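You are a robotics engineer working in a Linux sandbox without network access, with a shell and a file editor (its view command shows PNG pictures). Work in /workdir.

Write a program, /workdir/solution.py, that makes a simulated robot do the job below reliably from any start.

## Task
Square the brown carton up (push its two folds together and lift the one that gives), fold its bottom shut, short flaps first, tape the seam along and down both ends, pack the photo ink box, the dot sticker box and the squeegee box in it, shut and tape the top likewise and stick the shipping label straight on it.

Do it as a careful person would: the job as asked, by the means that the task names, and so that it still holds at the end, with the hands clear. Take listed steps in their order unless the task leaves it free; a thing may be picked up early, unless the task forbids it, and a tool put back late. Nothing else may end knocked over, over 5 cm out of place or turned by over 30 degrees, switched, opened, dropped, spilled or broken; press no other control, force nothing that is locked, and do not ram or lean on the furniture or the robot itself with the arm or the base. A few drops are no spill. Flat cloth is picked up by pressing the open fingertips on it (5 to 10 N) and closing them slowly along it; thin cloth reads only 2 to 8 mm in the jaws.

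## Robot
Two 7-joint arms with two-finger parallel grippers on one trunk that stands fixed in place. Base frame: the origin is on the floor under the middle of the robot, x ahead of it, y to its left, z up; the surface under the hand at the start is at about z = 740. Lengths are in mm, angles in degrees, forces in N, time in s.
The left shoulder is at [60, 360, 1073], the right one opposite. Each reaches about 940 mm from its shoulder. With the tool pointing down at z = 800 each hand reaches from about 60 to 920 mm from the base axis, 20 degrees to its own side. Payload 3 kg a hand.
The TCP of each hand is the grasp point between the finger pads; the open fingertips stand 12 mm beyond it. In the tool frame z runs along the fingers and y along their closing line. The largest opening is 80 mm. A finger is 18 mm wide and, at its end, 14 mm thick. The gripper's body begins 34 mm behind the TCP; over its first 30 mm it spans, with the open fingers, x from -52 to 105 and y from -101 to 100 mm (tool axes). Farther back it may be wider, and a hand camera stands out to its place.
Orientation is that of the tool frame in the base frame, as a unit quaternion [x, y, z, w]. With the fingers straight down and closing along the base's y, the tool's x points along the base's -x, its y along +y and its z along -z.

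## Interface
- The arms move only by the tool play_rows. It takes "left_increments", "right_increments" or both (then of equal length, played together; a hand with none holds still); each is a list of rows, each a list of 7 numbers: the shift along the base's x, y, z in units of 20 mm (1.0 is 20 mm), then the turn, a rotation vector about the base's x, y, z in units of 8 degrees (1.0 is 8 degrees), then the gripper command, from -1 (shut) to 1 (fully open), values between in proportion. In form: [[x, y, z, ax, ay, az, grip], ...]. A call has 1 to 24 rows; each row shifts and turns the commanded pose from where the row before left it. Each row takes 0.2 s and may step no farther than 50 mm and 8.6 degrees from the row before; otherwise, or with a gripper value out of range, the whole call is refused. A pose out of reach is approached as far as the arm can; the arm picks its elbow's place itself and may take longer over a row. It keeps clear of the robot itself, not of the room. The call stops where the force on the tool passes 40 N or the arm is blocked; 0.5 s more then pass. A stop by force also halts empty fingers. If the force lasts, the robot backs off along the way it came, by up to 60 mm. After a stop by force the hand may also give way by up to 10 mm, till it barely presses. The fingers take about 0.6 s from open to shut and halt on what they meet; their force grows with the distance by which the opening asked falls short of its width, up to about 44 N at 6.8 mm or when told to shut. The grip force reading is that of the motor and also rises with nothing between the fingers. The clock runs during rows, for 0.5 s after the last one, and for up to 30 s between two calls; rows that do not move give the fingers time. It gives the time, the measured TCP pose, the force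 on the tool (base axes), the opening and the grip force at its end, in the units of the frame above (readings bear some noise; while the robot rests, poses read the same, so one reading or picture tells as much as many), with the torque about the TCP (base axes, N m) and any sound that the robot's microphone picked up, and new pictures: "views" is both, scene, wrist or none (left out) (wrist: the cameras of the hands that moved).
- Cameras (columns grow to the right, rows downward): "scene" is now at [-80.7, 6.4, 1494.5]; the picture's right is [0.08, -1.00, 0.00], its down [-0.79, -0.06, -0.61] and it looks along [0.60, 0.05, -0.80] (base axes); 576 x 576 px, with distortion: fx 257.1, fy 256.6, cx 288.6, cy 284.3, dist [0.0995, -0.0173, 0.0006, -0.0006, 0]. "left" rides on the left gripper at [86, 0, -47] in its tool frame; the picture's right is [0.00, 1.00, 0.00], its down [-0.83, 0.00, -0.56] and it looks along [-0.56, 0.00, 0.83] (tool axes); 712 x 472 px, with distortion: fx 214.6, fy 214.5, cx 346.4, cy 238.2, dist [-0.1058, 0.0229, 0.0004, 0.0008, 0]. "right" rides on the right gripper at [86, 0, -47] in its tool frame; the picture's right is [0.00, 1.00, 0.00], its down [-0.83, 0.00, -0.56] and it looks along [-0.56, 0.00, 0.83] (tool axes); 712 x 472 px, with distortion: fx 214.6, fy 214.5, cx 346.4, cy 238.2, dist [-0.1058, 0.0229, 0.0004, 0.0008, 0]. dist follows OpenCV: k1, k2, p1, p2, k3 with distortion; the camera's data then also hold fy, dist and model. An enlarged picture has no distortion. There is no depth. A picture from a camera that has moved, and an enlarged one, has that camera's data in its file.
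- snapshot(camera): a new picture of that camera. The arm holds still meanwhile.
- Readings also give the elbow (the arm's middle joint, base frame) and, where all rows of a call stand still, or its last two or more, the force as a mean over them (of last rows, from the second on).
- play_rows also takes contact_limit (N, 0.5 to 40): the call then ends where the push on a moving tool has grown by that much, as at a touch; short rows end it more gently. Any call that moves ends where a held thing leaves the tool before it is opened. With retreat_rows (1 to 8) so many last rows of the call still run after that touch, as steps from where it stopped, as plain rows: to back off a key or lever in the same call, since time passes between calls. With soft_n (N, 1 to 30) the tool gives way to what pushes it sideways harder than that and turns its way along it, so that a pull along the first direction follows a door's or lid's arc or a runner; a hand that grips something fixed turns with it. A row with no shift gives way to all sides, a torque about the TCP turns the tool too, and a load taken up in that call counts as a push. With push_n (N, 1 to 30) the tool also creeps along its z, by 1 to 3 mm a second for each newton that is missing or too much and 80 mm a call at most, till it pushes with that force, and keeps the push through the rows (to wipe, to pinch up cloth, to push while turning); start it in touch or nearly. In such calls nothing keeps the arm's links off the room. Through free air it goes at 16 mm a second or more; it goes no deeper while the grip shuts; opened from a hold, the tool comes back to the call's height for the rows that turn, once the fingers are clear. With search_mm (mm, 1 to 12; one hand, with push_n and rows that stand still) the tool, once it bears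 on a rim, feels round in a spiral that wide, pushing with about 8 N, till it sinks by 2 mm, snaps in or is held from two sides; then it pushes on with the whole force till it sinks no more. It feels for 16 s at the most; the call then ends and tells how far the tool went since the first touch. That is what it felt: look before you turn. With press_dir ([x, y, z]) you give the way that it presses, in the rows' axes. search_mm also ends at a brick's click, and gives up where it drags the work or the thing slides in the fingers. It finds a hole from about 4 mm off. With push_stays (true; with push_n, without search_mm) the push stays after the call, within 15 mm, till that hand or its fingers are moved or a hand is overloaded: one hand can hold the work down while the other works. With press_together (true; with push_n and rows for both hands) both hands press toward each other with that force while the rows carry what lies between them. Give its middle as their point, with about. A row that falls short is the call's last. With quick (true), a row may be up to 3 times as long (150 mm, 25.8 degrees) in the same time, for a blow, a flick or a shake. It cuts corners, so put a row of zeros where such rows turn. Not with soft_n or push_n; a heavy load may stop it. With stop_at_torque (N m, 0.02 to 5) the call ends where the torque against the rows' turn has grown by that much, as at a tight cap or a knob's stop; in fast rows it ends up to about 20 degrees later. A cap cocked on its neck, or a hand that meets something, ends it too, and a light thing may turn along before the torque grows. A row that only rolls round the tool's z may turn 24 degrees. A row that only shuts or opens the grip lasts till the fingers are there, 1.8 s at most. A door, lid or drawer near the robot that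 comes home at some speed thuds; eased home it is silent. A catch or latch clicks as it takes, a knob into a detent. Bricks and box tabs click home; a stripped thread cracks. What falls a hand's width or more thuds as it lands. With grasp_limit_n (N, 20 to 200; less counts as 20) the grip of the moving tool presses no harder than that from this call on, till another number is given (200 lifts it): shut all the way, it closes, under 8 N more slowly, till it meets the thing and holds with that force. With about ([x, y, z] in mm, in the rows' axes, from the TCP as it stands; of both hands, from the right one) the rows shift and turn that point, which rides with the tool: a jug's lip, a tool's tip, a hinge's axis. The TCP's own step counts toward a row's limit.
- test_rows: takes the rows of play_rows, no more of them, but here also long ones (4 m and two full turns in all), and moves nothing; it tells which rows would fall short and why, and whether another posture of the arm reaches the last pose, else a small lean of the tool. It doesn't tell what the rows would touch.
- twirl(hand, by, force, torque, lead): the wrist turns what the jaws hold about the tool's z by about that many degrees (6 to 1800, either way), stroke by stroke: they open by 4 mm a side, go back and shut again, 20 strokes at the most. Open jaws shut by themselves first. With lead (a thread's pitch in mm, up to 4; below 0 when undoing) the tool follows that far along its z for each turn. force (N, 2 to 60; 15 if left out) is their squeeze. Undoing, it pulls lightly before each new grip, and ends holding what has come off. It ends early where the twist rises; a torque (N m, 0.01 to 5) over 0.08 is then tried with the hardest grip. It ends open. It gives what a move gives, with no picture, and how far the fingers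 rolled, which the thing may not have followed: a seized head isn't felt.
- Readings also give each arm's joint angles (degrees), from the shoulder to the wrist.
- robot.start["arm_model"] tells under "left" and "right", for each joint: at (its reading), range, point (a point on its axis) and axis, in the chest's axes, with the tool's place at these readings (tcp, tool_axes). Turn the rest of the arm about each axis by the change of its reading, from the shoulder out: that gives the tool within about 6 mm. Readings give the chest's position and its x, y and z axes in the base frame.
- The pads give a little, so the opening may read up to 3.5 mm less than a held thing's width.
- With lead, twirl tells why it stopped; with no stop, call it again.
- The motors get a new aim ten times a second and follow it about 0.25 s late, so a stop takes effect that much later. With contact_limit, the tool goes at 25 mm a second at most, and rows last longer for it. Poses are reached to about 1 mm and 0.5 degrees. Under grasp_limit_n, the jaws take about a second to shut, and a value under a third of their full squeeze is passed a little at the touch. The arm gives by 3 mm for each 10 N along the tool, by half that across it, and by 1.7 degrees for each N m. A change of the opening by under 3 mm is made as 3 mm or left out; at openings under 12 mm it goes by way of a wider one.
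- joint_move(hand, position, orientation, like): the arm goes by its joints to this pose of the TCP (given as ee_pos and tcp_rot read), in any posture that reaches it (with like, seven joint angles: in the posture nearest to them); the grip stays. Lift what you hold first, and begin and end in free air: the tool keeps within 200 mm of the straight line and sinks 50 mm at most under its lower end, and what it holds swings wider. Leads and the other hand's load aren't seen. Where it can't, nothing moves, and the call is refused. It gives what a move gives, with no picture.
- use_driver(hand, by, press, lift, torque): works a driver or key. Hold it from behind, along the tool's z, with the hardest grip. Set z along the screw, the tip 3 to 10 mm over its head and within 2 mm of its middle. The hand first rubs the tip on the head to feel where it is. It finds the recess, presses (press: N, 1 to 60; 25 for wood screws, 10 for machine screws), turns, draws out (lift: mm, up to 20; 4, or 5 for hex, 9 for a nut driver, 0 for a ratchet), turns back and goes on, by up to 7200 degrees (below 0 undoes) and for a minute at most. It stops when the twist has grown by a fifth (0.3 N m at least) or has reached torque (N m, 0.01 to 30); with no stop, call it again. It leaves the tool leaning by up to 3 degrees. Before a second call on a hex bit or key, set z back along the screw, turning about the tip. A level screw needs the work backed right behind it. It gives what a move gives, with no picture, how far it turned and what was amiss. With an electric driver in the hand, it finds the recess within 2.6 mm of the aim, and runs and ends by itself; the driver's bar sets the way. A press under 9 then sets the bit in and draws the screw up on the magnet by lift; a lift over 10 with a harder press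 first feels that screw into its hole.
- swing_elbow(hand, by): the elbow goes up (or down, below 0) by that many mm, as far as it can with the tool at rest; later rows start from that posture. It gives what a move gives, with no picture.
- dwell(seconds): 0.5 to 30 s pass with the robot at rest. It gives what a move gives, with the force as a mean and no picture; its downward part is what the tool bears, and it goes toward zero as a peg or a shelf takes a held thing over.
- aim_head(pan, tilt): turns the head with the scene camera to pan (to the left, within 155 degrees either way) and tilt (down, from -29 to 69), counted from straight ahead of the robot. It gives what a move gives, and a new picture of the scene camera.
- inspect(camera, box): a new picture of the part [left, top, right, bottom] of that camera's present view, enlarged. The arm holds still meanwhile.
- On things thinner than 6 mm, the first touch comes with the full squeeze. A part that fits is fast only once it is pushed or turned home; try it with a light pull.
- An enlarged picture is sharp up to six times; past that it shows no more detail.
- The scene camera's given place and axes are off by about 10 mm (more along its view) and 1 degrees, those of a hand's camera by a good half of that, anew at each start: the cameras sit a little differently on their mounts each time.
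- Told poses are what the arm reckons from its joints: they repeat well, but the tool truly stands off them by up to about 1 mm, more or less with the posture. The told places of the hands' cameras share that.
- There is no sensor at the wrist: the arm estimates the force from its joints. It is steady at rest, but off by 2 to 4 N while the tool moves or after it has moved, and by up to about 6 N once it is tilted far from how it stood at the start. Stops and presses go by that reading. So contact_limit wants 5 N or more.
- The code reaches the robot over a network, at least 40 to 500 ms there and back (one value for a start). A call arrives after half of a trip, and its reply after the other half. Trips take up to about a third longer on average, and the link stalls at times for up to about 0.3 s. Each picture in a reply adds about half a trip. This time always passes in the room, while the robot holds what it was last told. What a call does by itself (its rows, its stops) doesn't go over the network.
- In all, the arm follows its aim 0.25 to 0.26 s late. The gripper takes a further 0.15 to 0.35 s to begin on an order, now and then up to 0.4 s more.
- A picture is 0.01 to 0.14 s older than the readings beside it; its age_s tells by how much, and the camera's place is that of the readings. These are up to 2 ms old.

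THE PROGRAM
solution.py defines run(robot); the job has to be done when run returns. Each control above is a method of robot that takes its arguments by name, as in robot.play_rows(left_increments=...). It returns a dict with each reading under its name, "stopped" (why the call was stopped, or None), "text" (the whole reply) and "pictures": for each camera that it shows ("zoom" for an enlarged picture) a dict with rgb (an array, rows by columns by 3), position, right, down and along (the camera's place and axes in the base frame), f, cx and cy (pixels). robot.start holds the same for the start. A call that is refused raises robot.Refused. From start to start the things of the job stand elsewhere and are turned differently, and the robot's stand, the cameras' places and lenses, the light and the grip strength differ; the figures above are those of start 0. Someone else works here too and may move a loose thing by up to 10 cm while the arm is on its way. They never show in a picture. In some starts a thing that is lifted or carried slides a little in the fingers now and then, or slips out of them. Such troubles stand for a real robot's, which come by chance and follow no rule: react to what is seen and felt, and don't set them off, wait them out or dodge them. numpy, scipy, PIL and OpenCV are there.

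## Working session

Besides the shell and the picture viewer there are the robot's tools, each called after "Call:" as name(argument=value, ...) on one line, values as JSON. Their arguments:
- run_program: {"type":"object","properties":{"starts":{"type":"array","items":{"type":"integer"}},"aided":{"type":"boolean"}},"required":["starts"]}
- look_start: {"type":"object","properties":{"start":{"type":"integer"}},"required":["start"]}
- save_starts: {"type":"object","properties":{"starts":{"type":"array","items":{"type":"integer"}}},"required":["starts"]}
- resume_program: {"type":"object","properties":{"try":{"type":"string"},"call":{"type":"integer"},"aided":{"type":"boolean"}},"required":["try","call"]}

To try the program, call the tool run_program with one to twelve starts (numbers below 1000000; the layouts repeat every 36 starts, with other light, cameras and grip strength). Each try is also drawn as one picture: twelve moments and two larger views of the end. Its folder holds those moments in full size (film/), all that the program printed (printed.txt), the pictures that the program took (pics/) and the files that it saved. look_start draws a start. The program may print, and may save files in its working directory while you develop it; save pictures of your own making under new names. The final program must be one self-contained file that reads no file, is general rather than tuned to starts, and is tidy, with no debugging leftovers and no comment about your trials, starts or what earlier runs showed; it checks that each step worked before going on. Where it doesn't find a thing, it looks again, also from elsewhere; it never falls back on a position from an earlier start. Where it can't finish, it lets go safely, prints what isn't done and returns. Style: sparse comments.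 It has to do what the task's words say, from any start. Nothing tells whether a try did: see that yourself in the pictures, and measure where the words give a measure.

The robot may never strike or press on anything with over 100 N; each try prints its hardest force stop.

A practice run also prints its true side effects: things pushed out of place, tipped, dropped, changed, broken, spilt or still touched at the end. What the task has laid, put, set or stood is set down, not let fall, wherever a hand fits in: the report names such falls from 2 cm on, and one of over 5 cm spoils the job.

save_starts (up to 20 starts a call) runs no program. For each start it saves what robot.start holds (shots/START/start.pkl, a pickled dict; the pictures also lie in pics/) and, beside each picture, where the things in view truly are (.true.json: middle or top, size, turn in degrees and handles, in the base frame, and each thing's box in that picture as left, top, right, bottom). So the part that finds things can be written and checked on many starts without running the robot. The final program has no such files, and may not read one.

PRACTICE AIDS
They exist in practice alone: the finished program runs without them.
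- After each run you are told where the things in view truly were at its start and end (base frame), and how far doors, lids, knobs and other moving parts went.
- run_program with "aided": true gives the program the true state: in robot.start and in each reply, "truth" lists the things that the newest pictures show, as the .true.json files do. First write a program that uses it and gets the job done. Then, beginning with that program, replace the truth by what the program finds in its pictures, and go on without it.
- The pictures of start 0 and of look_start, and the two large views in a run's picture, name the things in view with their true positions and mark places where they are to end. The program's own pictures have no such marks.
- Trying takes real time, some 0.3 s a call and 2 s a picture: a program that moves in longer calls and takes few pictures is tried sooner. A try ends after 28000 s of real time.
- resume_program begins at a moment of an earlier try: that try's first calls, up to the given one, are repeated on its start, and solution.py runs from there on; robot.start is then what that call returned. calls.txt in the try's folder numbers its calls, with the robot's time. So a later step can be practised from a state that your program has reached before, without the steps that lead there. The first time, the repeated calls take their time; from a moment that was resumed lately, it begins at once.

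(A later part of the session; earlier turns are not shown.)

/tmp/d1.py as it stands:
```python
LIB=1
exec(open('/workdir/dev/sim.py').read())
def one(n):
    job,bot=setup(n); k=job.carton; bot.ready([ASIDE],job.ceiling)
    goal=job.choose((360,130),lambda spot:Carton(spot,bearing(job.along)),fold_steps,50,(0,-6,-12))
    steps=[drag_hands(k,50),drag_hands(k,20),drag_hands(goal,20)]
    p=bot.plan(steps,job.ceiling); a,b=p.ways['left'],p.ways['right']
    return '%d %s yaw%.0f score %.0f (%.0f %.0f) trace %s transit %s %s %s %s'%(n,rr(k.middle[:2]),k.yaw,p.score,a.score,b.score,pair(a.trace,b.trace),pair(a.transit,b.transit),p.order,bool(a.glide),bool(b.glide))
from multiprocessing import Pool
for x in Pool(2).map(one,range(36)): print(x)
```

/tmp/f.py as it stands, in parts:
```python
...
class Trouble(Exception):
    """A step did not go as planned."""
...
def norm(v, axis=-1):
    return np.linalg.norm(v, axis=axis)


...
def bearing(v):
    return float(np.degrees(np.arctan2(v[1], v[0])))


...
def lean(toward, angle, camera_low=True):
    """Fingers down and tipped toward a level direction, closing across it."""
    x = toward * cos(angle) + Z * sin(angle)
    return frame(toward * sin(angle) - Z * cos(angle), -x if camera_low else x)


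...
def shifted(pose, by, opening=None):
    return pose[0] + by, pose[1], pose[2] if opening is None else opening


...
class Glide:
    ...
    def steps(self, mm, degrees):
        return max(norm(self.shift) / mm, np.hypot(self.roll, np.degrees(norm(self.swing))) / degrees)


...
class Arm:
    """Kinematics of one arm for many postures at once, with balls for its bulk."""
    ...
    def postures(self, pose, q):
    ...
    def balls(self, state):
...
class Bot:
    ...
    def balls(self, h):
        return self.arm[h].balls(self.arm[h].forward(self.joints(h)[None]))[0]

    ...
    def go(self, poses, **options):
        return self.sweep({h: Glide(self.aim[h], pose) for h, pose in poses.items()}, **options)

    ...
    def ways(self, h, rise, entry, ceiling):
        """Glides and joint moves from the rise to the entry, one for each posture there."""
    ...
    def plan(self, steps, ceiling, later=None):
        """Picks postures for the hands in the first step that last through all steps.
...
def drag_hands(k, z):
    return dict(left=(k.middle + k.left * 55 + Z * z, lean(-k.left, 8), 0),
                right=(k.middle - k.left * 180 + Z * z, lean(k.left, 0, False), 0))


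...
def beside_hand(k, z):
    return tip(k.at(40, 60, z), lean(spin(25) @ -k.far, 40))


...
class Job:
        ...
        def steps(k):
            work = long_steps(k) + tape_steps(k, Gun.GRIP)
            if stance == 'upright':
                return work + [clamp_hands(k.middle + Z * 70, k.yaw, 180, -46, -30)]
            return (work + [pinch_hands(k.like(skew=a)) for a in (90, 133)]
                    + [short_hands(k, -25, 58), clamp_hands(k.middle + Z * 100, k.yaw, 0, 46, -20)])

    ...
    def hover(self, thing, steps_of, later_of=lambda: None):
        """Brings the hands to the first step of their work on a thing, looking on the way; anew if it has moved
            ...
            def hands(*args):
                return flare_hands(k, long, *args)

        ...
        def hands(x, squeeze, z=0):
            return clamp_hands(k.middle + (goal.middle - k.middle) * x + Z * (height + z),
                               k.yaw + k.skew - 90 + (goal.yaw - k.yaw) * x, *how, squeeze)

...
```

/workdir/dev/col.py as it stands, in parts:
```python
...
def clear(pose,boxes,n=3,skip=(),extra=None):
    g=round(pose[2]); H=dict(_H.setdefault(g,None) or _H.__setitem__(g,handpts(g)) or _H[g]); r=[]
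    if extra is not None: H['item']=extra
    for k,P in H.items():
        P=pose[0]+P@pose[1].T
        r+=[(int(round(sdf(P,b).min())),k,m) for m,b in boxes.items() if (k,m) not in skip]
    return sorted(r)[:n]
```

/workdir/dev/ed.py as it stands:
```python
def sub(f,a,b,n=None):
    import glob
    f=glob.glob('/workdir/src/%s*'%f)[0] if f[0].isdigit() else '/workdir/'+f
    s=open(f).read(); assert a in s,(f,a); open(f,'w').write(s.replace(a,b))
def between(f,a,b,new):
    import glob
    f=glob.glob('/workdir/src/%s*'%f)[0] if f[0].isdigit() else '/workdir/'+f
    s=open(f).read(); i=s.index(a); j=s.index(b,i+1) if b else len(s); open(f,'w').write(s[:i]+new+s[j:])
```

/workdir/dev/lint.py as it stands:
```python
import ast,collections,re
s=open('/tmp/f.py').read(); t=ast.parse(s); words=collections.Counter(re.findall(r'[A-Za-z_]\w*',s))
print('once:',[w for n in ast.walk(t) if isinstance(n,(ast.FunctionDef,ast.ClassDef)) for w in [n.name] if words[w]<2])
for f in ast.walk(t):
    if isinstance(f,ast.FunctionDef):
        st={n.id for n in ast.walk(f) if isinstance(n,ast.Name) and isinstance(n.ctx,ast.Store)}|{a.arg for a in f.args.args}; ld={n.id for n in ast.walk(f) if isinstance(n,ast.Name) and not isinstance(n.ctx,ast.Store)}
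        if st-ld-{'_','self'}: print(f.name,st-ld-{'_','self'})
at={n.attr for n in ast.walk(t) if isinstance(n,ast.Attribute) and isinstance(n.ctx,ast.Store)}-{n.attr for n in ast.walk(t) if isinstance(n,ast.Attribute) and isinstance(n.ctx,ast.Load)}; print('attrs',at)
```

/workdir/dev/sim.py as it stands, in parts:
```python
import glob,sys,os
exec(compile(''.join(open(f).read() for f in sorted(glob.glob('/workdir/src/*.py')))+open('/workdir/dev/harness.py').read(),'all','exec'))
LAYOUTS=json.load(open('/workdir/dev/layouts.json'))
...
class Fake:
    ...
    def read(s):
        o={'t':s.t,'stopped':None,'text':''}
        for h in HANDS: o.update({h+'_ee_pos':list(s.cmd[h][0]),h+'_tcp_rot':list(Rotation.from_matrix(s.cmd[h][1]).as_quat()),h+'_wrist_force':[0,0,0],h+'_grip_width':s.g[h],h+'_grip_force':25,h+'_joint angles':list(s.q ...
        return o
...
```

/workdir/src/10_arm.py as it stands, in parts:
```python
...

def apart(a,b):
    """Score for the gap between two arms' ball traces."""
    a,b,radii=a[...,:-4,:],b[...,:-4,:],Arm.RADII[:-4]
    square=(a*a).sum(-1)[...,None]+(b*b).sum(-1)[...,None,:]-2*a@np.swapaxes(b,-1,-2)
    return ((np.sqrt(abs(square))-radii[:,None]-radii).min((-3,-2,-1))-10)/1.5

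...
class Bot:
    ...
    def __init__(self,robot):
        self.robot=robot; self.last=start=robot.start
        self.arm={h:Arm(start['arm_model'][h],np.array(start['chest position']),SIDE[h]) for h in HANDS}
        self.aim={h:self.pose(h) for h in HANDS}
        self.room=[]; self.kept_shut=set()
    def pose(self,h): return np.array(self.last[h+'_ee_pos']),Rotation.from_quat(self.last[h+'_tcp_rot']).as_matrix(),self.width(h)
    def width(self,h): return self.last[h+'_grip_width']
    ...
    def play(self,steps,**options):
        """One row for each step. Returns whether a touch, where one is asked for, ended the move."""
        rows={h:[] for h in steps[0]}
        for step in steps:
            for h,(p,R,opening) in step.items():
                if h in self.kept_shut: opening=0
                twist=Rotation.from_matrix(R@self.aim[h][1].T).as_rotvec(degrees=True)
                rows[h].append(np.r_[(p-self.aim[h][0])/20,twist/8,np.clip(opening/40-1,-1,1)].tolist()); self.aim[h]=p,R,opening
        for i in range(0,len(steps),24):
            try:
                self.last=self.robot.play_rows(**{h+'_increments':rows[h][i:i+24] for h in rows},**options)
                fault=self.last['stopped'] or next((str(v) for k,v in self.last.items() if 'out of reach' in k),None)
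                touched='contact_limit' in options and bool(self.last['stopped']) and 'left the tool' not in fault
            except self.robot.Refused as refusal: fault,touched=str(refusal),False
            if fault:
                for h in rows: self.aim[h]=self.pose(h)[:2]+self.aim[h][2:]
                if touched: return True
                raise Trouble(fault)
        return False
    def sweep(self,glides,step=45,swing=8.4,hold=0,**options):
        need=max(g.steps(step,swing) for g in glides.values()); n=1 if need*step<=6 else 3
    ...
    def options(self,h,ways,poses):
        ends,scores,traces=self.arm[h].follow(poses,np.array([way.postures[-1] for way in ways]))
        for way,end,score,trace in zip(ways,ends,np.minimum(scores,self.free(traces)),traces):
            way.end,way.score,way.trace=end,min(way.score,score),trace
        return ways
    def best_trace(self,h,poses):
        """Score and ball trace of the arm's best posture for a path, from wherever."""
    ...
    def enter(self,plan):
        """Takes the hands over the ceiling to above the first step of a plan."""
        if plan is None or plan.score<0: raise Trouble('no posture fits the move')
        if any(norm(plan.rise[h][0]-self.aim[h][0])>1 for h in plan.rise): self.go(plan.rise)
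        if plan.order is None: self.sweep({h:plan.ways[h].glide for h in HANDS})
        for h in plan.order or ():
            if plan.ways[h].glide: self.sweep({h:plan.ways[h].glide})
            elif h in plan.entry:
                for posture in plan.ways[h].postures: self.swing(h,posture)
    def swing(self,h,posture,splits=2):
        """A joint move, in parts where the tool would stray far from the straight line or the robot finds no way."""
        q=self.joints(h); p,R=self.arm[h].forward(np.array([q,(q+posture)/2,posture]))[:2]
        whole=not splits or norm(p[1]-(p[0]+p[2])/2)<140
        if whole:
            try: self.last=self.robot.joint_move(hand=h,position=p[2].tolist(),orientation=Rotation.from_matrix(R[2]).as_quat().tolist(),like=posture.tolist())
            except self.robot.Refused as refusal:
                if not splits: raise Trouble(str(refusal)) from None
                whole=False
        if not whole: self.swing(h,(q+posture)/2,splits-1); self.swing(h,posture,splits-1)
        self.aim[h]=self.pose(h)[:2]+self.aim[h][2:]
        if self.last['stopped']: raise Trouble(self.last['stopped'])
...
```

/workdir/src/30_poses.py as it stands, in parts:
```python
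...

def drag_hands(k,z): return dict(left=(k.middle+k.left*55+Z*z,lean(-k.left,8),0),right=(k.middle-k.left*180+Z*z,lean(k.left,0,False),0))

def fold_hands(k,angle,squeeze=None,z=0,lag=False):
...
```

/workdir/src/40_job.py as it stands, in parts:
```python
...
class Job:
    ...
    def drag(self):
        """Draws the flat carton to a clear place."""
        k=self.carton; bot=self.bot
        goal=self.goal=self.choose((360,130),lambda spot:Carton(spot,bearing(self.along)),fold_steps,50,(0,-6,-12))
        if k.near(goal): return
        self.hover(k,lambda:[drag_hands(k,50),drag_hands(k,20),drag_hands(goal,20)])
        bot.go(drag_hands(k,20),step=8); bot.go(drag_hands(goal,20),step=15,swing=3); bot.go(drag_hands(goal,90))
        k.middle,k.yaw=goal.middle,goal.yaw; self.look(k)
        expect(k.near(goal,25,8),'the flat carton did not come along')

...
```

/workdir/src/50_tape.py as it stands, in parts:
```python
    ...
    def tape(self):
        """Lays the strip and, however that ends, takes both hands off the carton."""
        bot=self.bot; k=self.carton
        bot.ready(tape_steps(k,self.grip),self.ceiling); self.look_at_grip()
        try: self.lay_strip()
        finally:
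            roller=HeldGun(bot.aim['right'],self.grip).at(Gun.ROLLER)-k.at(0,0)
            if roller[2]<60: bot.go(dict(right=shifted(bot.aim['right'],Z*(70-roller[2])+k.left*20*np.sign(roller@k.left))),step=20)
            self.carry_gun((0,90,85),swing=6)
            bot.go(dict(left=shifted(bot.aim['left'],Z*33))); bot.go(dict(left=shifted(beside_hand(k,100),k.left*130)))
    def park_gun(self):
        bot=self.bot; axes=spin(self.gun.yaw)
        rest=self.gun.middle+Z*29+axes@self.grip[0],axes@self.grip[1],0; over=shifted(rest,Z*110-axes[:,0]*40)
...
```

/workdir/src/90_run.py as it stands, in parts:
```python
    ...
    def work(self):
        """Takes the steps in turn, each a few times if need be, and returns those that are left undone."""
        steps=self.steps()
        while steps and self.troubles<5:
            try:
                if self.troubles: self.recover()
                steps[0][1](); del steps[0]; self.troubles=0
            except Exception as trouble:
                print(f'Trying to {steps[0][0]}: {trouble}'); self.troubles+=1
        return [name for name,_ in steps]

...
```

```bash
cd /workdir && export OMP_NUM_THREADS=1 OPENBLAS_NUM_THREADS=1 && cat > /tmp/e.py <<'EOF'
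exec(open('/workdir/dev/ed.py').read())
sub('10','''def apart(a,b):
    """Score for the gap between two arms' ball traces."""
    a,b,radii=a[...,:-4,:],b[...,:-4,:],Arm.RADII[:-4]
''','''def berth(balls):
    """The balls that the other arm keeps off: all but the fingers and the load, and a wide one at mid forearm."""
    middle=balls[...,7:8,:]+(balls[...,7:8,:]-balls[...,6:7,:])*70/80
    return np.concatenate([balls[...,:-4,:],middle+(middle-balls[...,8:9,:])*20/75],-2)

def apart(a,b):
    """Score for the gap between two arms' ball traces."""
    a,b,radii=berth(a),berth(b),np.r_[Arm.RADII[:-4],64]
''')
sub('30','''def drag_hands(k,z): return dict(left=(k.middle+k.left*55+Z*z,lean(-k.left,8),0),right=(k.middle-k.left*180+Z*z,lean(k.left,0,False),0))
''','''def drag_hands(k,z,across):
    return dict(left=(k.middle+k.left*55+k.far*across+Z*z,lean(-k.left,8),0),right=(k.middle-k.left*180-k.far*across+Z*z,lean(k.left,0,False),0))
''')
sub('40','''        self.hover(k,lambda:[drag_hands(k,50),drag_hands(k,20),drag_hands(goal,20)])
        bot.go(drag_hands(k,20),step=8); bot.go(drag_hands(goal,20),step=15,swing=3); bot.go(drag_hands(goal,90))
''','''        hands=functools.partial(drag_hands,across=np.clip(1.5*(k.yaw-bearing(self.along)),0,35))
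        self.hover(k,lambda:[hands(k,50),hands(k,20),hands(goal,20)])
        bot.go(hands(k,20),step=8); bot.go(hands(goal,20),step=15,swing=3); bot.go(hands(goal,90))
''')
sub('10','''        self.room=[]; self.kept_shut=set()
''','''        self.room=[]; self.kept_shut=set(); self.entered={}; self.shunned=[]
''')
sub('10','''                if touched: return True
                raise Trouble(fault)
''','''                if touched: return True
                if not self.last['stopped']: self.shunned+=[(h,self.entered[h]) for h in rows if h in self.entered]
                raise Trouble(fault)
''')
sub('10','''            way.end,way.score,way.trace=end,min(way.score,score),trace
''','''            way.end,way.score,way.trace=end,min(way.score,score),trace
            way.cost+=12*sum(hand==h and abs(way.postures[-1]-posture).max()<12 for hand,posture in self.shunned)
''')
sub('10','''        if any(norm(plan.rise[h][0]-self.aim[h][0])>1 for h in plan.rise): self.go(plan.rise)
''','''        if any(norm(plan.rise[h][0]-self.aim[h][0])>1 for h in plan.rise): self.go(plan.rise)
        self.entered.update({h:plan.ways[h].postures[-1] for h in plan.entry})
''')
sub('10','''                if not splits: raise Trouble(str(refusal)) from None
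''','''                if not splits: self.shunned.append((h,self.entered[h])); raise Trouble(str(refusal)) from None
''')
sub('90','''steps[0][1](); del steps[0]; self.troubles=0''','''steps[0][1](); del steps[0]; self.troubles=0; self.bot.shunned.clear()''')
sub('50','''            bot.go(dict(left=shifted(bot.aim['left'],Z*33))); bot.go(dict(left=shifted(beside_hand(k,100),k.left*130)))
''','''            bot.go(dict(left=shifted(bot.aim['left'],Z*33)))
            with contextlib.suppress(Trouble): bot.go(dict(left=shifted(beside_hand(k,100),k.left*130)))
''')
EOF
python3 /tmp/e.py && grep -n "drag_hands\|\.swing(\|Way(" src/* dev/harness.py | cut -c1-160; sed -i 's/steps=\[drag_hands(k,50),drag_hands(k,20),drag_hands(goal,20)\]/ac=np.clip(1.5*(k.yaw-bearing(job.along)),0,35); steps=[drag_hands(k,50,ac),drag_hands(k,20,ac),drag_hands(goal,20,ac)]/' /tmp/d1.py; time python3 /tmp/d1.py
```

```text
src/10_arm.py:156:        if entry is None: return [Way(None,q,0,30,self.balls(h)[None].repeat(11,0))]
src/10_arm.py:163:                out.append(Way(glide,end,long_way,min(score[0]+min(slack,15)*(score[0]>0),self.passable(trace,ceiling,slack)),trace))
src/10_arm.py:174:            out.append(Way(None,lines[i,[5,10] if i else [10]],costs[i],scores[i],traces[i]))
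src/10_arm.py:221:                for posture in plan.ways[h].postures: self.swing(h,posture)
src/10_arm.py:231:        if not whole: self.swing(h,(q+posture)/2,splits-1); self.swing(h,posture,splits-1)
src/30_poses.py:13:def drag_hands(k,z,across):
src/40_job.py:127:        hands=functools.partial(drag_hands,across=np.clip(1.5*(k.yaw-bearing(self.along)),0,35))
0 [562, -103] yaw-45 score 20 (20 22) trace 80@62%:blk-cam transit 80@90%:blk-cam None True True
1 [562, -244] yaw-45 score 20 (20 20) trace 80@62%:blk-cam transit 80@90%:blk-cam None True True
2 [534, -262] yaw-37 score 20 (21 21) trace 81@62%:blk-cam transit 82@90%:blk-cam None True True
3 [618, -17] yaw-68 score 20 (21 22) trace 77@62%:blk-cam transit 80@90%:blk-cam None True True
4 [587, -132] yaw-54 score 20 (21 20) trace 80@62%:blk-cam transit 80@90%:blk-cam None True True
5 [563, -90] yaw-42 score 20 (20 22) trace 79@60%:blk-cam transit 80@90%:blk-cam None True True
6 [604, -95] yaw-44 score 20 (20 22) trace 78@71%:blk-cam transit 80@90%:blk-cam None True True
7 [483, -106] yaw-40 score 17 (17 20) trace 80@62%:blk-cam transit 81@90%:blk-cam None True True
8 [580, -214] yaw-42 score 20 (21 21) trace 78@62%:blk-cam transit 80@90%:blk-cam None True True
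9 [657, -140] yaw-48 score 20 (21 20) trace 80@83%:blk-cam transit 80@90%:blk-cam None True True
10 [589, -86] yaw-34 score 20 (21 22) trace 79@66%:blk-cam transit 84@90%:blk-cam None True True
11 [556, -262] yaw-35 score 20 (20 23) trace 81@71%:blk-cam transit 84@90%:blk-cam ('left', 'right') True False
12 [642, -204] yaw-61 score 20 (21 20) trace 80@71%:blk-cam transit 80@90%:blk-cam None True True
13 [574, -197] yaw-32 score 20 (21 21) trace 83@66%:blk-cam transit 86@90%:blk-cam None True True
14 [648, -103] yaw-63 score 20 (22 22) trace 80@62%:blk-cam transit 80@90%:blk-cam None True True
15 [549, -109] yaw-39 score 20 (20 20) trace 79@62%:blk-cam transit 81@90%:blk-cam None True True
16 [550, -135] yaw-32 score 20 (20 20) trace 83@62%:blk-cam transit 86@90%:blk-cam None True True
17 [565, -118] yaw-66 score 19 (20 19) trace 78@71%:blk-cam transit 80@90%:blk-cam None True True
18 [605, -71] yaw-62 score 20 (22 22) trace 79@62%:blk-cam transit 80@90%:blk-cam None True True
19 [596, -118] yaw-35 score 20 (21 20) trace 81@71%:blk-cam transit 84@90%:blk-cam None True True
20 [622, -246] yaw-43 score 20 (20 20) trace 78@71%:blk-cam transit 80@90%:blk-cam None True True
21 [612, -200] yaw-19 score 20 (21 22) trace 86@0%:l7-l5 transit 86@90%:l7-l5 None True True
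22 [577, -193] yaw-13 score 20 (20 21) trace 81@60%:blk-cam transit 96@90%:l7-l5 ('left', 'right') True False
23 [656, -191] yaw-48 score 20 (21 20) trace 80@62%:blk-cam transit 80@90%:blk-cam None True True
24 [627, -188] yaw-21 score 20 (20 21) trace 81@0%:l7-l5 transit 81@90%:l7-l5 None True True
25 [601, -195] yaw-21 score 20 (20 22) trace 87@66%:blk-cam transit 92@90%:l7-l5 None True True
26 [575, -238] yaw-39 score 20 (21 20) trace 80@71%:blk-cam transit 81@90%:blk-cam None True True
27 [603, -143] yaw-48 score 20 (21 20) trace 80@62%:blk-cam transit 80@90%:blk-cam None True True
28 [651, -181] yaw-34 score 20 (21 21) trace 82@66%:blk-cam transit 84@90%:blk-cam None True True
29 [642, -120] yaw-51 score 20 (22 22) trace 80@66%:blk-cam transit 80@90%:blk-cam None True True
30 [598, -209] yaw-45 score 20 (21 20) trace 79@62%:blk-cam transit 80@90%:blk-cam None True True
31 [639, -196] yaw-53 score 20 (21 20) trace 80@71%:blk-cam transit 80@90%:blk-cam None True True
32 [629, -244] yaw-63 score 20 (20 20) trace 77@62%:blk-cam transit 80@90%:blk-cam None True True
33 [598, -208] yaw-45 score 20 (21 21) trace 80@62%:blk-cam transit 80@90%:blk-cam None True True
34 [616, -167] yaw-65 score 19 (22 19) trace 78@62%:blk-cam transit 80@90%:blk-cam None True True
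35 [577, -63] yaw-22 score 20 (20 20) trace 90@66%:blk-cam transit 98@90%:blk-cam None True True
real	0m34.241s
user	0m57.695s
sys	0m2.114s
```

```bash
cd /workdir && ls runs | tail -30 && cat runs/092*420*/printed.txt 2>/dev/null | head -30; cat src/20_things.py | head -70
```

```text
085_start188
085_start297
085_start406
085_start407
085_start408
085_start409
085_start410
085_start411
085_start412
085_start413
085_start414
085_start415
086_start409
088_start409
089_start409
090_start409
091_start409
092_start416
092_start417
092_start418
092_start419
092_start420
092_start421
092_start422
092_start423
092_start424
092_start425
092_start426
092_start427
093_start420
Trying to square the carton up: it found no way there; nothing moved
Trying to square the carton up: row 17 (row 17: the arm would meet the other arm; short by 7.0 mm and 0.0 degrees)
Trying to square the carton up: row 17 (row 17: the arm would meet the other arm; short by 6.0 mm and 0.0 degrees)
Trying to square the carton up: row 17 (row 17: the arm would meet the other arm; short by 7.0 mm and 0.0 degrees)
Trying to square the carton up: row 17 (row 17: the arm would meet the other arm; short by 4.0 mm and 0.0 degrees)
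Not done: square the carton up; shut and tape the bottom; turn the carton over; pack the photo ink box; pack the dot sticker box; pack the squeegee box; shut and tape the top; stick the label on; put the tape gun back

# --- Things ---
CARD=3.5
ITEMS={'photo ink box':(105,42,42),'dot sticker box':(58,56,38),'squeegee box':(90,54,24)}
SIZES={**ITEMS,'label feeder':(120,118,75)}
PAINT=dict(zip(ITEMS,('teal','purple','orange')))
LABEL_HEIGHT=75

class Thing:
    """A camera sees a thing as convex parts, each a colour and its corners. SPREAD is how unsure each of its numbers is."""
    SPREAD=vec(30,30,10)
    PERIOD=360
    def vary(self,by): self.middle,self.yaw=self.middle+vec(by[0],by[1],0),self.yaw+by[2]
    def like(self,**changes):
        other=copy.deepcopy(self); vars(other).update(changes)
        return other
    def near(self,other,mm=12,degrees=6): return norm(self.middle-other.middle)<mm and abs(wrap(self.yaw-other.yaw))<degrees

class Block(Thing):
    """A box that stands on the table, or on something of the given height."""
    PERIOD=180
    def __init__(self,name,middle,yaw,base=0): self.name,self.middle,self.yaw,self.base,self.size=name,on_table(middle),yaw,base,vec(*SIZES[name])
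    def box(self): return Box(self.middle+Z*(self.base+self.size[2]/2),spin(self.yaw),self.size/2)
    def boxes(self): return [self.box()]
    def faces(self):
        """The box as it may have come to rest."""
        sizes=sorted(self.size,reverse=True)
        return [self]+[self.like(size=vec(*sizes[:i],*sizes[i+1:],sizes[i])) for i in range(3) if abs(sizes[i]-self.size[2])>4]
    def parts(self): return [(PAINT[self.name],self.box().corners())]
    def outline(self): return self.box().surface()

class Label(Thing):
    name='label'
    PERIOD=180
    def __init__(self,middle,yaw): self.middle,self.yaw=middle,yaw
    def parts(self): return [('white',Box(self.middle,spin(self.yaw),(38.3,57.5,0)).corners())]

class Feeder(Block):
    PERIOD=360
    loaded=True
    def faces(self): return [self]
    def boxes(self): return [self.box(),Box(self.middle-heading(self.yaw+90)*70+Z*(LABEL_HEIGHT-8),spin(self.yaw),(39,14,9))]
    def parts(self):
        back=heading(self.yaw+90); body=Box(self.middle+back*4.5+Z*36.7,spin(self.yaw),(59.3,53.5,36.7))
        return [('dark',body.corners())]+Label(self.middle-back*25.8+Z*LABEL_HEIGHT,self.yaw).parts()*self.loaded

class Carton(Thing):
    """Lying, its middle is that of the wall it lies on. The flaps are the upper ones: left, right, far, near."""
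    name='carton'
    SPREAD=vec(30,30,10,8,4,4,4,4)
    PERIOD=180
    def __init__(self,middle,yaw,stance='lying',skew=2,flaps=(0,0,0,0)): self.middle,self.yaw,self.stance,self.skew,self.flaps=on_table(middle),yaw,stance,skew,vec(*flaps)
    @property
    def left(self): return -heading(self.yaw)
    @property
    def far(self): return heading(self.yaw+90)
    @property
    def top(self): return 178.75 if self.stance=='inverted' else 104.75
    @property
    def ceiling(self): return TABLE+50+(160*sin(self.skew) if self.stance=='lying' else self.top+75*cos(self.flaps).max())
    def at(self,along,across,up=0): return self.middle+self.left*along+self.far*across+Z*(self.top+up)
    def bulk(self): return Box(self.middle+Z*self.top/2,spin(self.yaw),(110,80,self.top/2))
    def outline(self):
        """Points round its foot."""
        side=-self.left*cos(self.skew)+self.far*sin(self.skew)
        if self.stance=='lying': return self.middle-self.left*75+shell((-180,-126,0),(180,126,10),20)@spin(self.yaw).T
        return self.middle+shell((-108,-78,0),(108,78,10),20)@np.array([self.left,side,Z])
    def vary(self,by):
        super().vary(by)
        if self.skew>10: self.skew+=by[3]
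```

```bash
cd /workdir && export OMP_NUM_THREADS=1 OPENBLAS_NUM_THREADS=1 && python3 dev/final.py /tmp/f.py && python3 dev/lint.py; (nohup python3 dev/sim.py all 22 > /tmp/simall.txt 2>&1 &) ; python3 dev/ends.py 092 3; cat dev/ends.py
```

```text
2530 lines 115404 chars
once: []
scan {'score'}
attrs set()
import sys,glob,cv2,numpy as np
# ends.py run -> pics/m.png: the last zoom of each try
tiles=[]
for d in sorted(glob.glob('/workdir/runs/%s_start*'%sys.argv[1])):
    f=sorted(glob.glob(d+'/pics/*_zoom.png'))[-int(sys.argv[2]) if len(sys.argv)>2 else -2]
    im=cv2.resize(cv2.imread(f),(400,400),interpolation=cv2.INTER_AREA); cv2.putText(im,d[-3:]+' '+f[-12:-9],(4,16),0,0.55,(0,0,255),2); tiles.append(im)
while len(tiles)%4: tiles.append(tiles[0]*0)
cv2.imwrite('/workdir/pics/m.png',np.vstack([np.hstack(tiles[i:i+4]) for i in range(0,len(tiles),4)]))
```

View /workdir/pics/m.png

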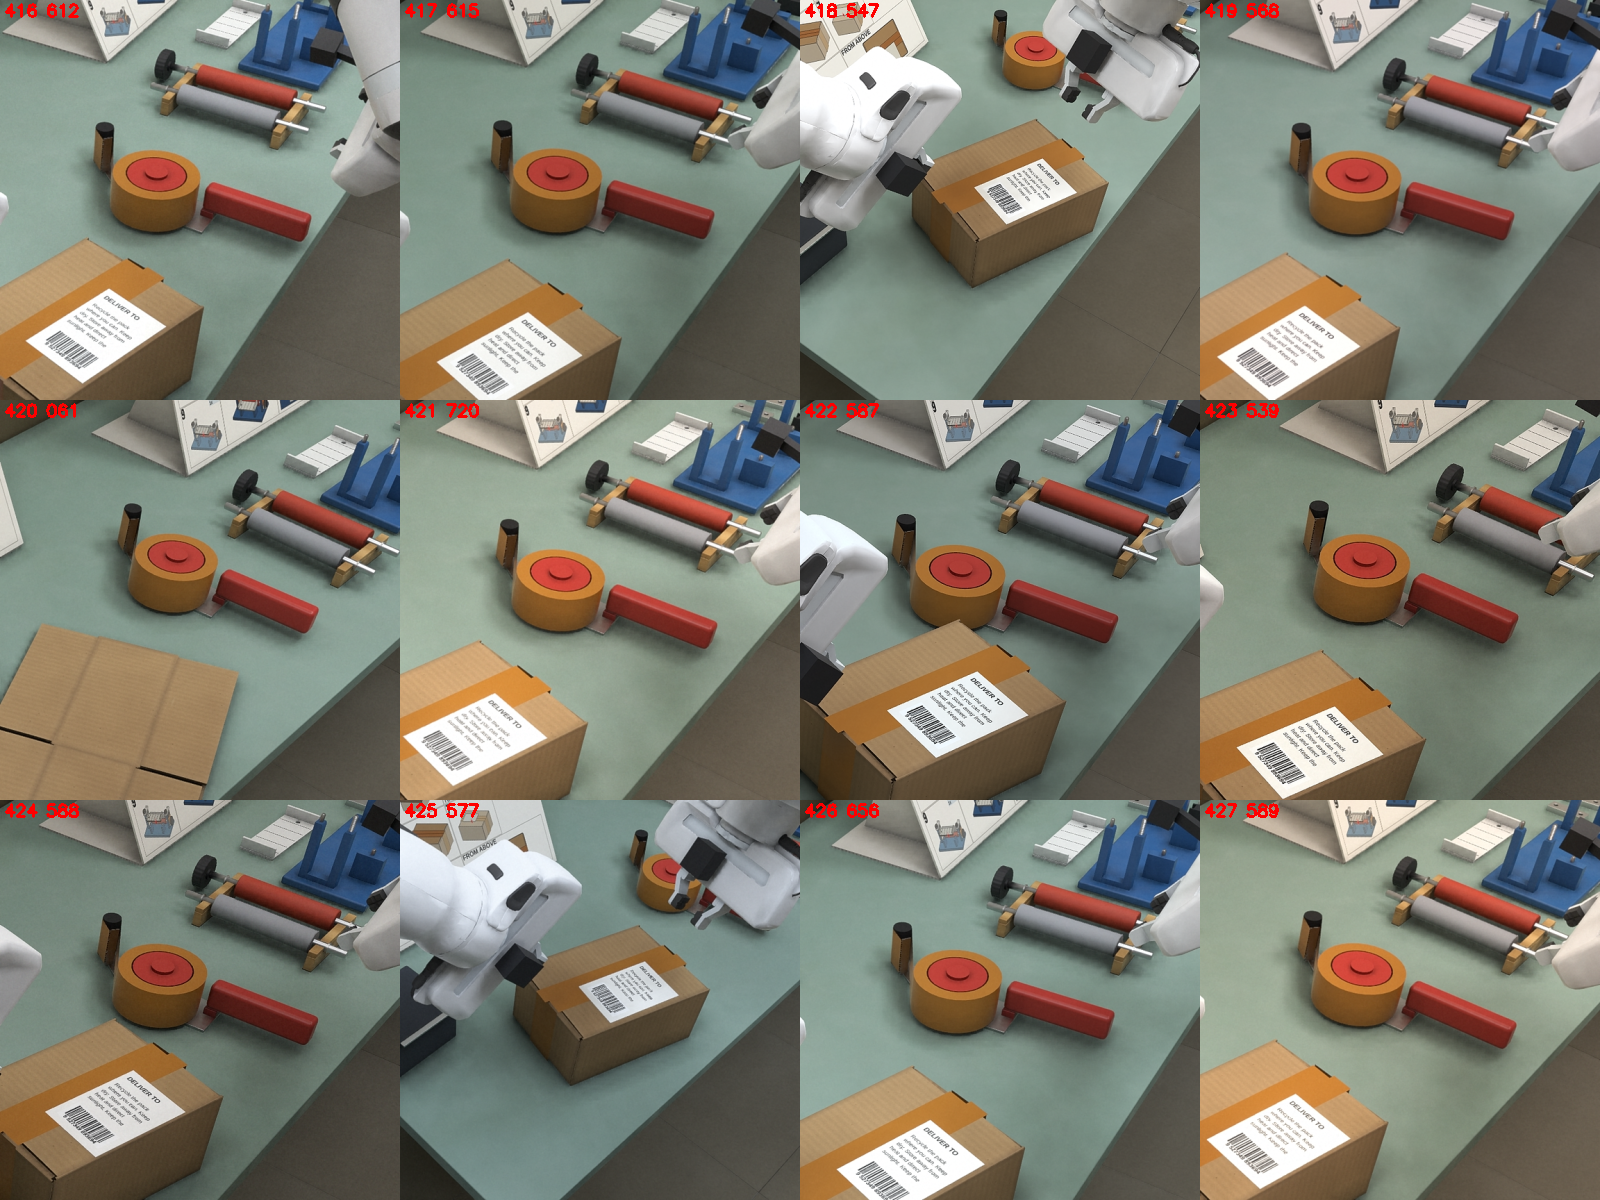

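```bash
cd /workdir && for i in $(seq 56); do pgrep -f "dev/sim.py" >/dev/null || break; sleep 10; done; cat /tmp/simall.txt
```

```text
(no output)
```

```bash
cd /workdir && for i in $(seq 56); do pgrep -f "python3 dev/sim.py" >/dev/null || break; [ -s /tmp/simall.txt ] && break; sleep 10; done; cat /tmp/simall.txt; ps aux | grep sim.py | head
```

```text
agent    19703  0.0  0.0   4320  2632 ?        S    04:27   0:00 grep sim.py
```

```bash
cd /workdir && for i in $(seq 56); do kill -0 19540 2>/dev/null || break; sleep 10; done; cat /tmp/simall.txt
```

```text
0 [205, -23]
1 [205, -165] tidy[(re:squ 19 20 m21 g59 e0 rtable34 j1] label[20 m23 g31 e7 llab9 j1]
2 [205, -165]
3 [240, 83] tidy[(re:squ 20 20 (re:pho 20 20 m25 g85 e0 ltable18 j0]
4 [240, -59] tidy[(re:squ 14 (rake[6, -90] m21 g80 e0 rlab32 j0]
5 [205, -94] tidy[(re:squ 20 (rake[1, -90] (re:squ 20 18 m18 g80 e0 rlab42 j1] tape[13 m14 g37 e11 99 j2]
6 [311, 12] tidy[(re:squ 17 (rake[-57, -70] m17 g80 e0 ltable37 j0]
7 [205, -23]
8 [205, -94]
9 [346, -23] tidy[(re:squ 18 (rake[71, -55] (re:dot 20 20 (re:pho 20 20 m18 g80 e0 llab6 j2]
10 [240, 12] tidy[(re:squ 19 20 m30 g89 e0 ltable18 j0]
11 [240, -129]
12 [276, -94] tidy[(re:squ 20 12 (re:pho 19 20 m11 g88 e0 rtable40 j0] tape[11 m-4 g29 e1 99 j3]
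13 [205, -94] tidy[(re:squ 20 20 (re:dot 20 20 m30 g91 e0 llab10 j0]
14 [276, -23] tidy[(re:squ 15 (rake[-39, -81] (re:squ 20 19 m15 g80 e0 ltable14 j2]
15 [205, -23]
16 [205, -23]
17 [205, -23] tidy[(re:dot 19 19 m19 g85 e0 llab15 j0]
18 [240, 12]
19 [240, 12] tidy[(re:squ 19 14 m14 g89 e0 llab46 j0]
20 [311, -129] tidy[(re:dot 19 20 (re:pho 20 20 m30 g85 e0 llab17 j0]
21 [276, -94] tidy[(re:squ 20 13 (re:pho 20 20 m30 g99 e0 llab8 j0]
22 [205, -94] tidy[(re:pho 20 20 m30 g99 e0 ldot5 j0]
23 [276, -94] tidy[(re:squ 20 12 m12 g71 e0 rtable14 j0] tape[11 m-4 g31 e1 99 j3]
24 [311, -59] tidy[(re:squ 20 12 m12 g99 e0 rlab36 j0]
25 [276, -94] tidy[(re:squ 20 20 m21 g99 e0 rtable40 j0] tape[11 m-4 g31 e1 99 j3]
26 [240, -129] tidy[(re:squ 20 20 m22 g77 e0 rlab28 j1]
27 [240, -59]
28 [276, -94] tidy[(re:squ 20 13 m22 g83 e0 rlab10 j0] tape[11 m-4 g31 e1 99 j3]
29 [240, -59] tidy[(re:squ 20 20 (re:dot 20 20 (re:pho 20 19 m21 g88 e0 rlab12 j3]
30 [240, -129] tidy[(re:squ 20 12 (re:pho 15 15 m12 g70 e0 rtable36 j2]
31 [276, -94] tidy[(re:squ 20 20 m21 g74 e0 rtable34 j0]
32 [240, -129] tidy[(re:dot 20 20 m30 g72 e0 llab17 j0]
33 [240, -129] tidy[(re:dot 20 20 m30 g84 e0 llab20 j0]
34 [276, -94]
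35 [205, 47]
```

```bash
cd /workdir && export OMP_NUM_THREADS=1 OPENBLAS_NUM_THREADS=1 && ls bak092 && sed 's#/workdir/src/#/workdir/bak092/#' dev/sim.py > /tmp/sim_old.py && (python3 /tmp/sim_old.py 12 > /tmp/o12.txt 2>&1 & python3 dev/sim.py 12 > /tmp/n12.txt 2>&1; wait); cut -c1-200 /tmp/o12.txt; echo; cut -c1-200 /tmp/n12.txt
```

```text
00_base.py
10_arm.py
20_things.py
30_poses.py
35_sight.py
40_job.py
50_tape.py
55_fallen.py
60_pack.py
70_label.py
90_run.py
drag[20 m28 g80 e0 ldot48 j0] t10 cpu1.2 [37, 56, 14, 71, -14, 46, -4] [-5, 38, 1, 101, -1, 41, 54]
tidy[(re:squ 20 12 (re:pho 19 20 m11 g88 e0 rtable40 j0] t73 cpu13.9 [33, 24, 19, 119, -12, 39, -92] [-58, -23, 33, 142, 25, 54, -66]
open_up[17 m32 g99 e0 ltable3 j0] t98 cpu1.4 [46, 45, 0, 83, 2, 42, -12] [-27, 54, 21, 72, -24, 55, 56]
stand[15 m15 g99 e0 rtable4 j2] t127 cpu1.6 [20, -49, -19, 149, -20, 64, 22] [70, 50, -81, 92, 49, 82, 41]
square[20 m27 g40 e0 99 j1] t155 cpu1.2 [-9, 23, 59, 116, -23, 26, -2] [32, 38, -42, 78, 47, 91, -130]
fold_short[20 m36 g46 e0 llab98 j0] t166 cpu1.3 [-1, 20, 44, 108, -13, 49, 75] [56, 33, -67, 100, 40, 76, -48]
fold_long[15 m17 g46 e0 99 j1] t197 cpu1.9 [-15, 68, 68, 94, -23, 40, -67] [94, 33, -102, 123, 45, 62, -55]
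take_gun[17 18 m17 g99 e0 rtable25 j0] t232 cpu1.3 [-15, 68, 68, 94, -23, 40, -67] [15, 51, -62, 73, 75, 84, -98]
tape[11 m-4 g29 e1 99 j3] t291 cpu1.2 [-30, 60, 79, 92, -19, 71, -84] [108, -94, -65, 135, -115, 65, -141]
park_gun[19 m4 g99 e0 rtable25 j2] t310 cpu0.7 [-30, 60, 79, 92, -19, 71, -84] [-28, 56, 21, 70, 15, 45, -77]
check_tape[20 m36 g99 e0 99 j0] t316 cpu1.0 [-28, 20, 69, 122, -19, 38, -13] [-30, 25, 31, 96, 2, 70, -118]
flip[17 m17 g99 e0 ldot38 j1] t344 cpu2.6 [23, 32, 29, 100, 124, 1, 36] [-25, 58, 14, 52, 27, 109, 48]
flare[20 20 20 m21 g51 e0 lpho52 j3] t396 cpu3.1 [-34, -50, 23, 149, 21, 64, -13] [-21, 38, 40, 86, -10, 58, -104]
pack_all[20 20 20 20 20 20 20 20 20 m22 g99 e0 rtable35 j1] t479 cpu5.2 [-34, -50, 23, 149, 21, 64, -13] [-70, 42, 81, 124, -53, 46, -169]
fold_short[20 m35 g42 e0 gun58 j1] t496 cpu1.0 [36, 34, 10, 91, -4, 46, 76] [-41, 35, 42, 95, -16, 63, -25]
slide_top[20 m29 g99 e0 llab14 j1] t514 cpu1.1 [59, 19, -16, 120, 95, 18, 73] [-35, 39, 34, 90, 17, 79, 54]
fold_long[10 m19 g46 e0 llab5 j2] t549 cpu2.1 [-8, 66, 56, 93, -8, 33, -80] [-59, 1, 60, 131, 7, 38, -30]
take_gun[20 m19 g99 e0 rtable25 j0] t563 cpu0.4 [-8, 66, 56, 93, -8, 33, -80] [-60, 48, 57, 78, -13, 59, -64]
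tape[10 m22 g24 e0 llab55 j1] t614 cpu1.7 [-25, 53, 64, 96, -8, 62, -95] [-84, 58, 100, 135, -116, 29, -120]
park_gun[20 m20 g99 e0 rtable25 j2] t633 cpu0.6 [-25, 53, 64, 96, -8, 62, -95] [-37, 60, 35, 70, -3, 44, -69]
check_tape[20 m39 g99 e0 99 j0] t638 cpu0.9 [-4, 20, 43, 125, -13, 27, -19] [-45, 37, 49, 100, -15, 62, -109]
label[17 m14 g31 e0 llab9 j0] t705 cpu2.6 [-17, 28, 49, 128, -74, -8, -56] [-55, 26, 62, 117, 0, 59, -110]
return_gun[19 m23 g99 e0 rtable27 j0] t722 cpu0.6 [-17, 28, 49, 128, -74, -8, -56] [-30, 62, 19, 70, 44, 37, 70]

drag[20 m28 g80 e0 ldot48 j0] t10 cpu1.6 [37, 56, 14, 71, -14, 46, -4] [-5, 38, 1, 101, -1, 41, 54]
tidy[(re:squ 20 12 (re:pho 19 20 m11 g88 e0 rtable40 j0] t73 cpu15.0 [33, 24, 19, 119, -12, 39, -92] [-58, -23, 33, 142, 25, 54, -66]
open_up[17 m32 g99 e0 ltable3 j0] t98 cpu1.2 [46, 45, 0, 83, 2, 42, -12] [-27, 54, 21, 72, -24, 55, 56]
stand[15 m15 g99 e0 rtable4 j2] t127 cpu1.5 [20, -49, -19, 149, -20, 64, 22] [70, 50, -81, 92, 49, 82, 41]
square[20 m27 g40 e0 99 j1] t155 cpu1.1 [-9, 23, 59, 116, -23, 26, -2] [32, 38, -42, 78, 47, 91, -130]
fold_short[20 m36 g46 e0 llab98 j0] t166 cpu1.3 [-1, 20, 44, 108, -13, 49, 75] [56, 33, -67, 100, 40, 76, -48]
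fold_long[15 m17 g46 e0 99 j1] t197 cpu1.9 [-15, 68, 68, 94, -23, 40, -67] [94, 33, -102, 123, 45, 62, -55]
take_gun[17 18 m17 g99 e0 rtable25 j0] t232 cpu1.3 [-15, 68, 68, 94, -23, 40, -67] [15, 51, -62, 73, 75, 84, -98]
tape[11 m-4 g29 e1 99 j3] t291 cpu1.2 [-30, 60, 79, 92, -19, 71, -84] [108, -94, -65, 135, -115, 65, -141]
park_gun[19 m4 g99 e0 rtable25 j2] t310 cpu0.7 [-30, 60, 79, 92, -19, 71, -84] [-28, 56, 21, 70, 15, 45, -77]
check_tape[20 m36 g99 e0 99 j0] t316 cpu1.0 [-28, 20, 69, 122, -19, 38, -13] [-30, 25, 31, 96, 2, 70, -118]
flip[17 m17 g99 e0 ldot38 j1] t344 cpu2.7 [23, 32, 29, 100, 124, 1, 36] [-25, 58, 14, 52, 27, 109, 48]
flare[20 20 20 m21 g51 e0 lpho52 j3] t396 cpu3.1 [-34, -50, 23, 149, 21, 64, -13] [-21, 38, 40, 86, -10, 58, -104]
pack_all[20 20 20 20 20 20 20 20 20 m22 g99 e0 rtable35 j1] t479 cpu5.2 [-34, -50, 23, 149, 21, 64, -13] [-70, 42, 81, 124, -53, 46, -169]
fold_short[20 m35 g42 e0 gun58 j1] t496 cpu1.0 [36, 34, 10, 91, -4, 46, 76] [-41, 35, 42, 95, -16, 63, -25]
slide_top[20 m29 g99 e0 llab14 j1] t514 cpu1.1 [59, 19, -16, 120, 95, 18, 73] [-35, 39, 34, 90, 17, 79, 54]
fold_long[10 m19 g46 e0 llab5 j2] t549 cpu2.1 [-8, 66, 56, 93, -8, 33, -80] [-59, 1, 60, 131, 7, 38, -30]
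take_gun[20 m19 g99 e0 rtable25 j0] t563 cpu0.4 [-8, 66, 56, 93, -8, 33, -80] [-60, 48, 57, 78, -13, 59, -64]
tape[10 m22 g24 e0 llab55 j1] t614 cpu1.7 [-25, 53, 64, 96, -8, 62, -95] [-84, 58, 100, 135, -116, 29, -120]
park_gun[20 m20 g99 e0 rtable25 j2] t633 cpu0.6 [-25, 53, 64, 96, -8, 62, -95] [-37, 60, 35, 70, -3, 44, -69]
check_tape[20 m39 g99 e0 99 j0] t638 cpu0.8 [-4, 20, 43, 125, -13, 27, -19] [-45, 37, 49, 100, -15, 62, -109]
label[17 m14 g31 e0 llab9 j0] t705 cpu2.5 [-17, 28, 49, 128, -74, -8, -56] [-55, 26, 62, 117, 0, 59, -110]
return_gun[19 m23 g99 e0 rtable27 j0] t722 cpu0.6 [-17, 28, 49, 128, -74, -8, -56] [-30, 62, 19, 70, 44, 37, 70]
```

```bash
cd /workdir && python3 dev/final.py && cp solution.py solution_094.py && cp -r src bak094 && python3 -m py_compile solution.py
```

```text
2530 lines 115404 chars
```

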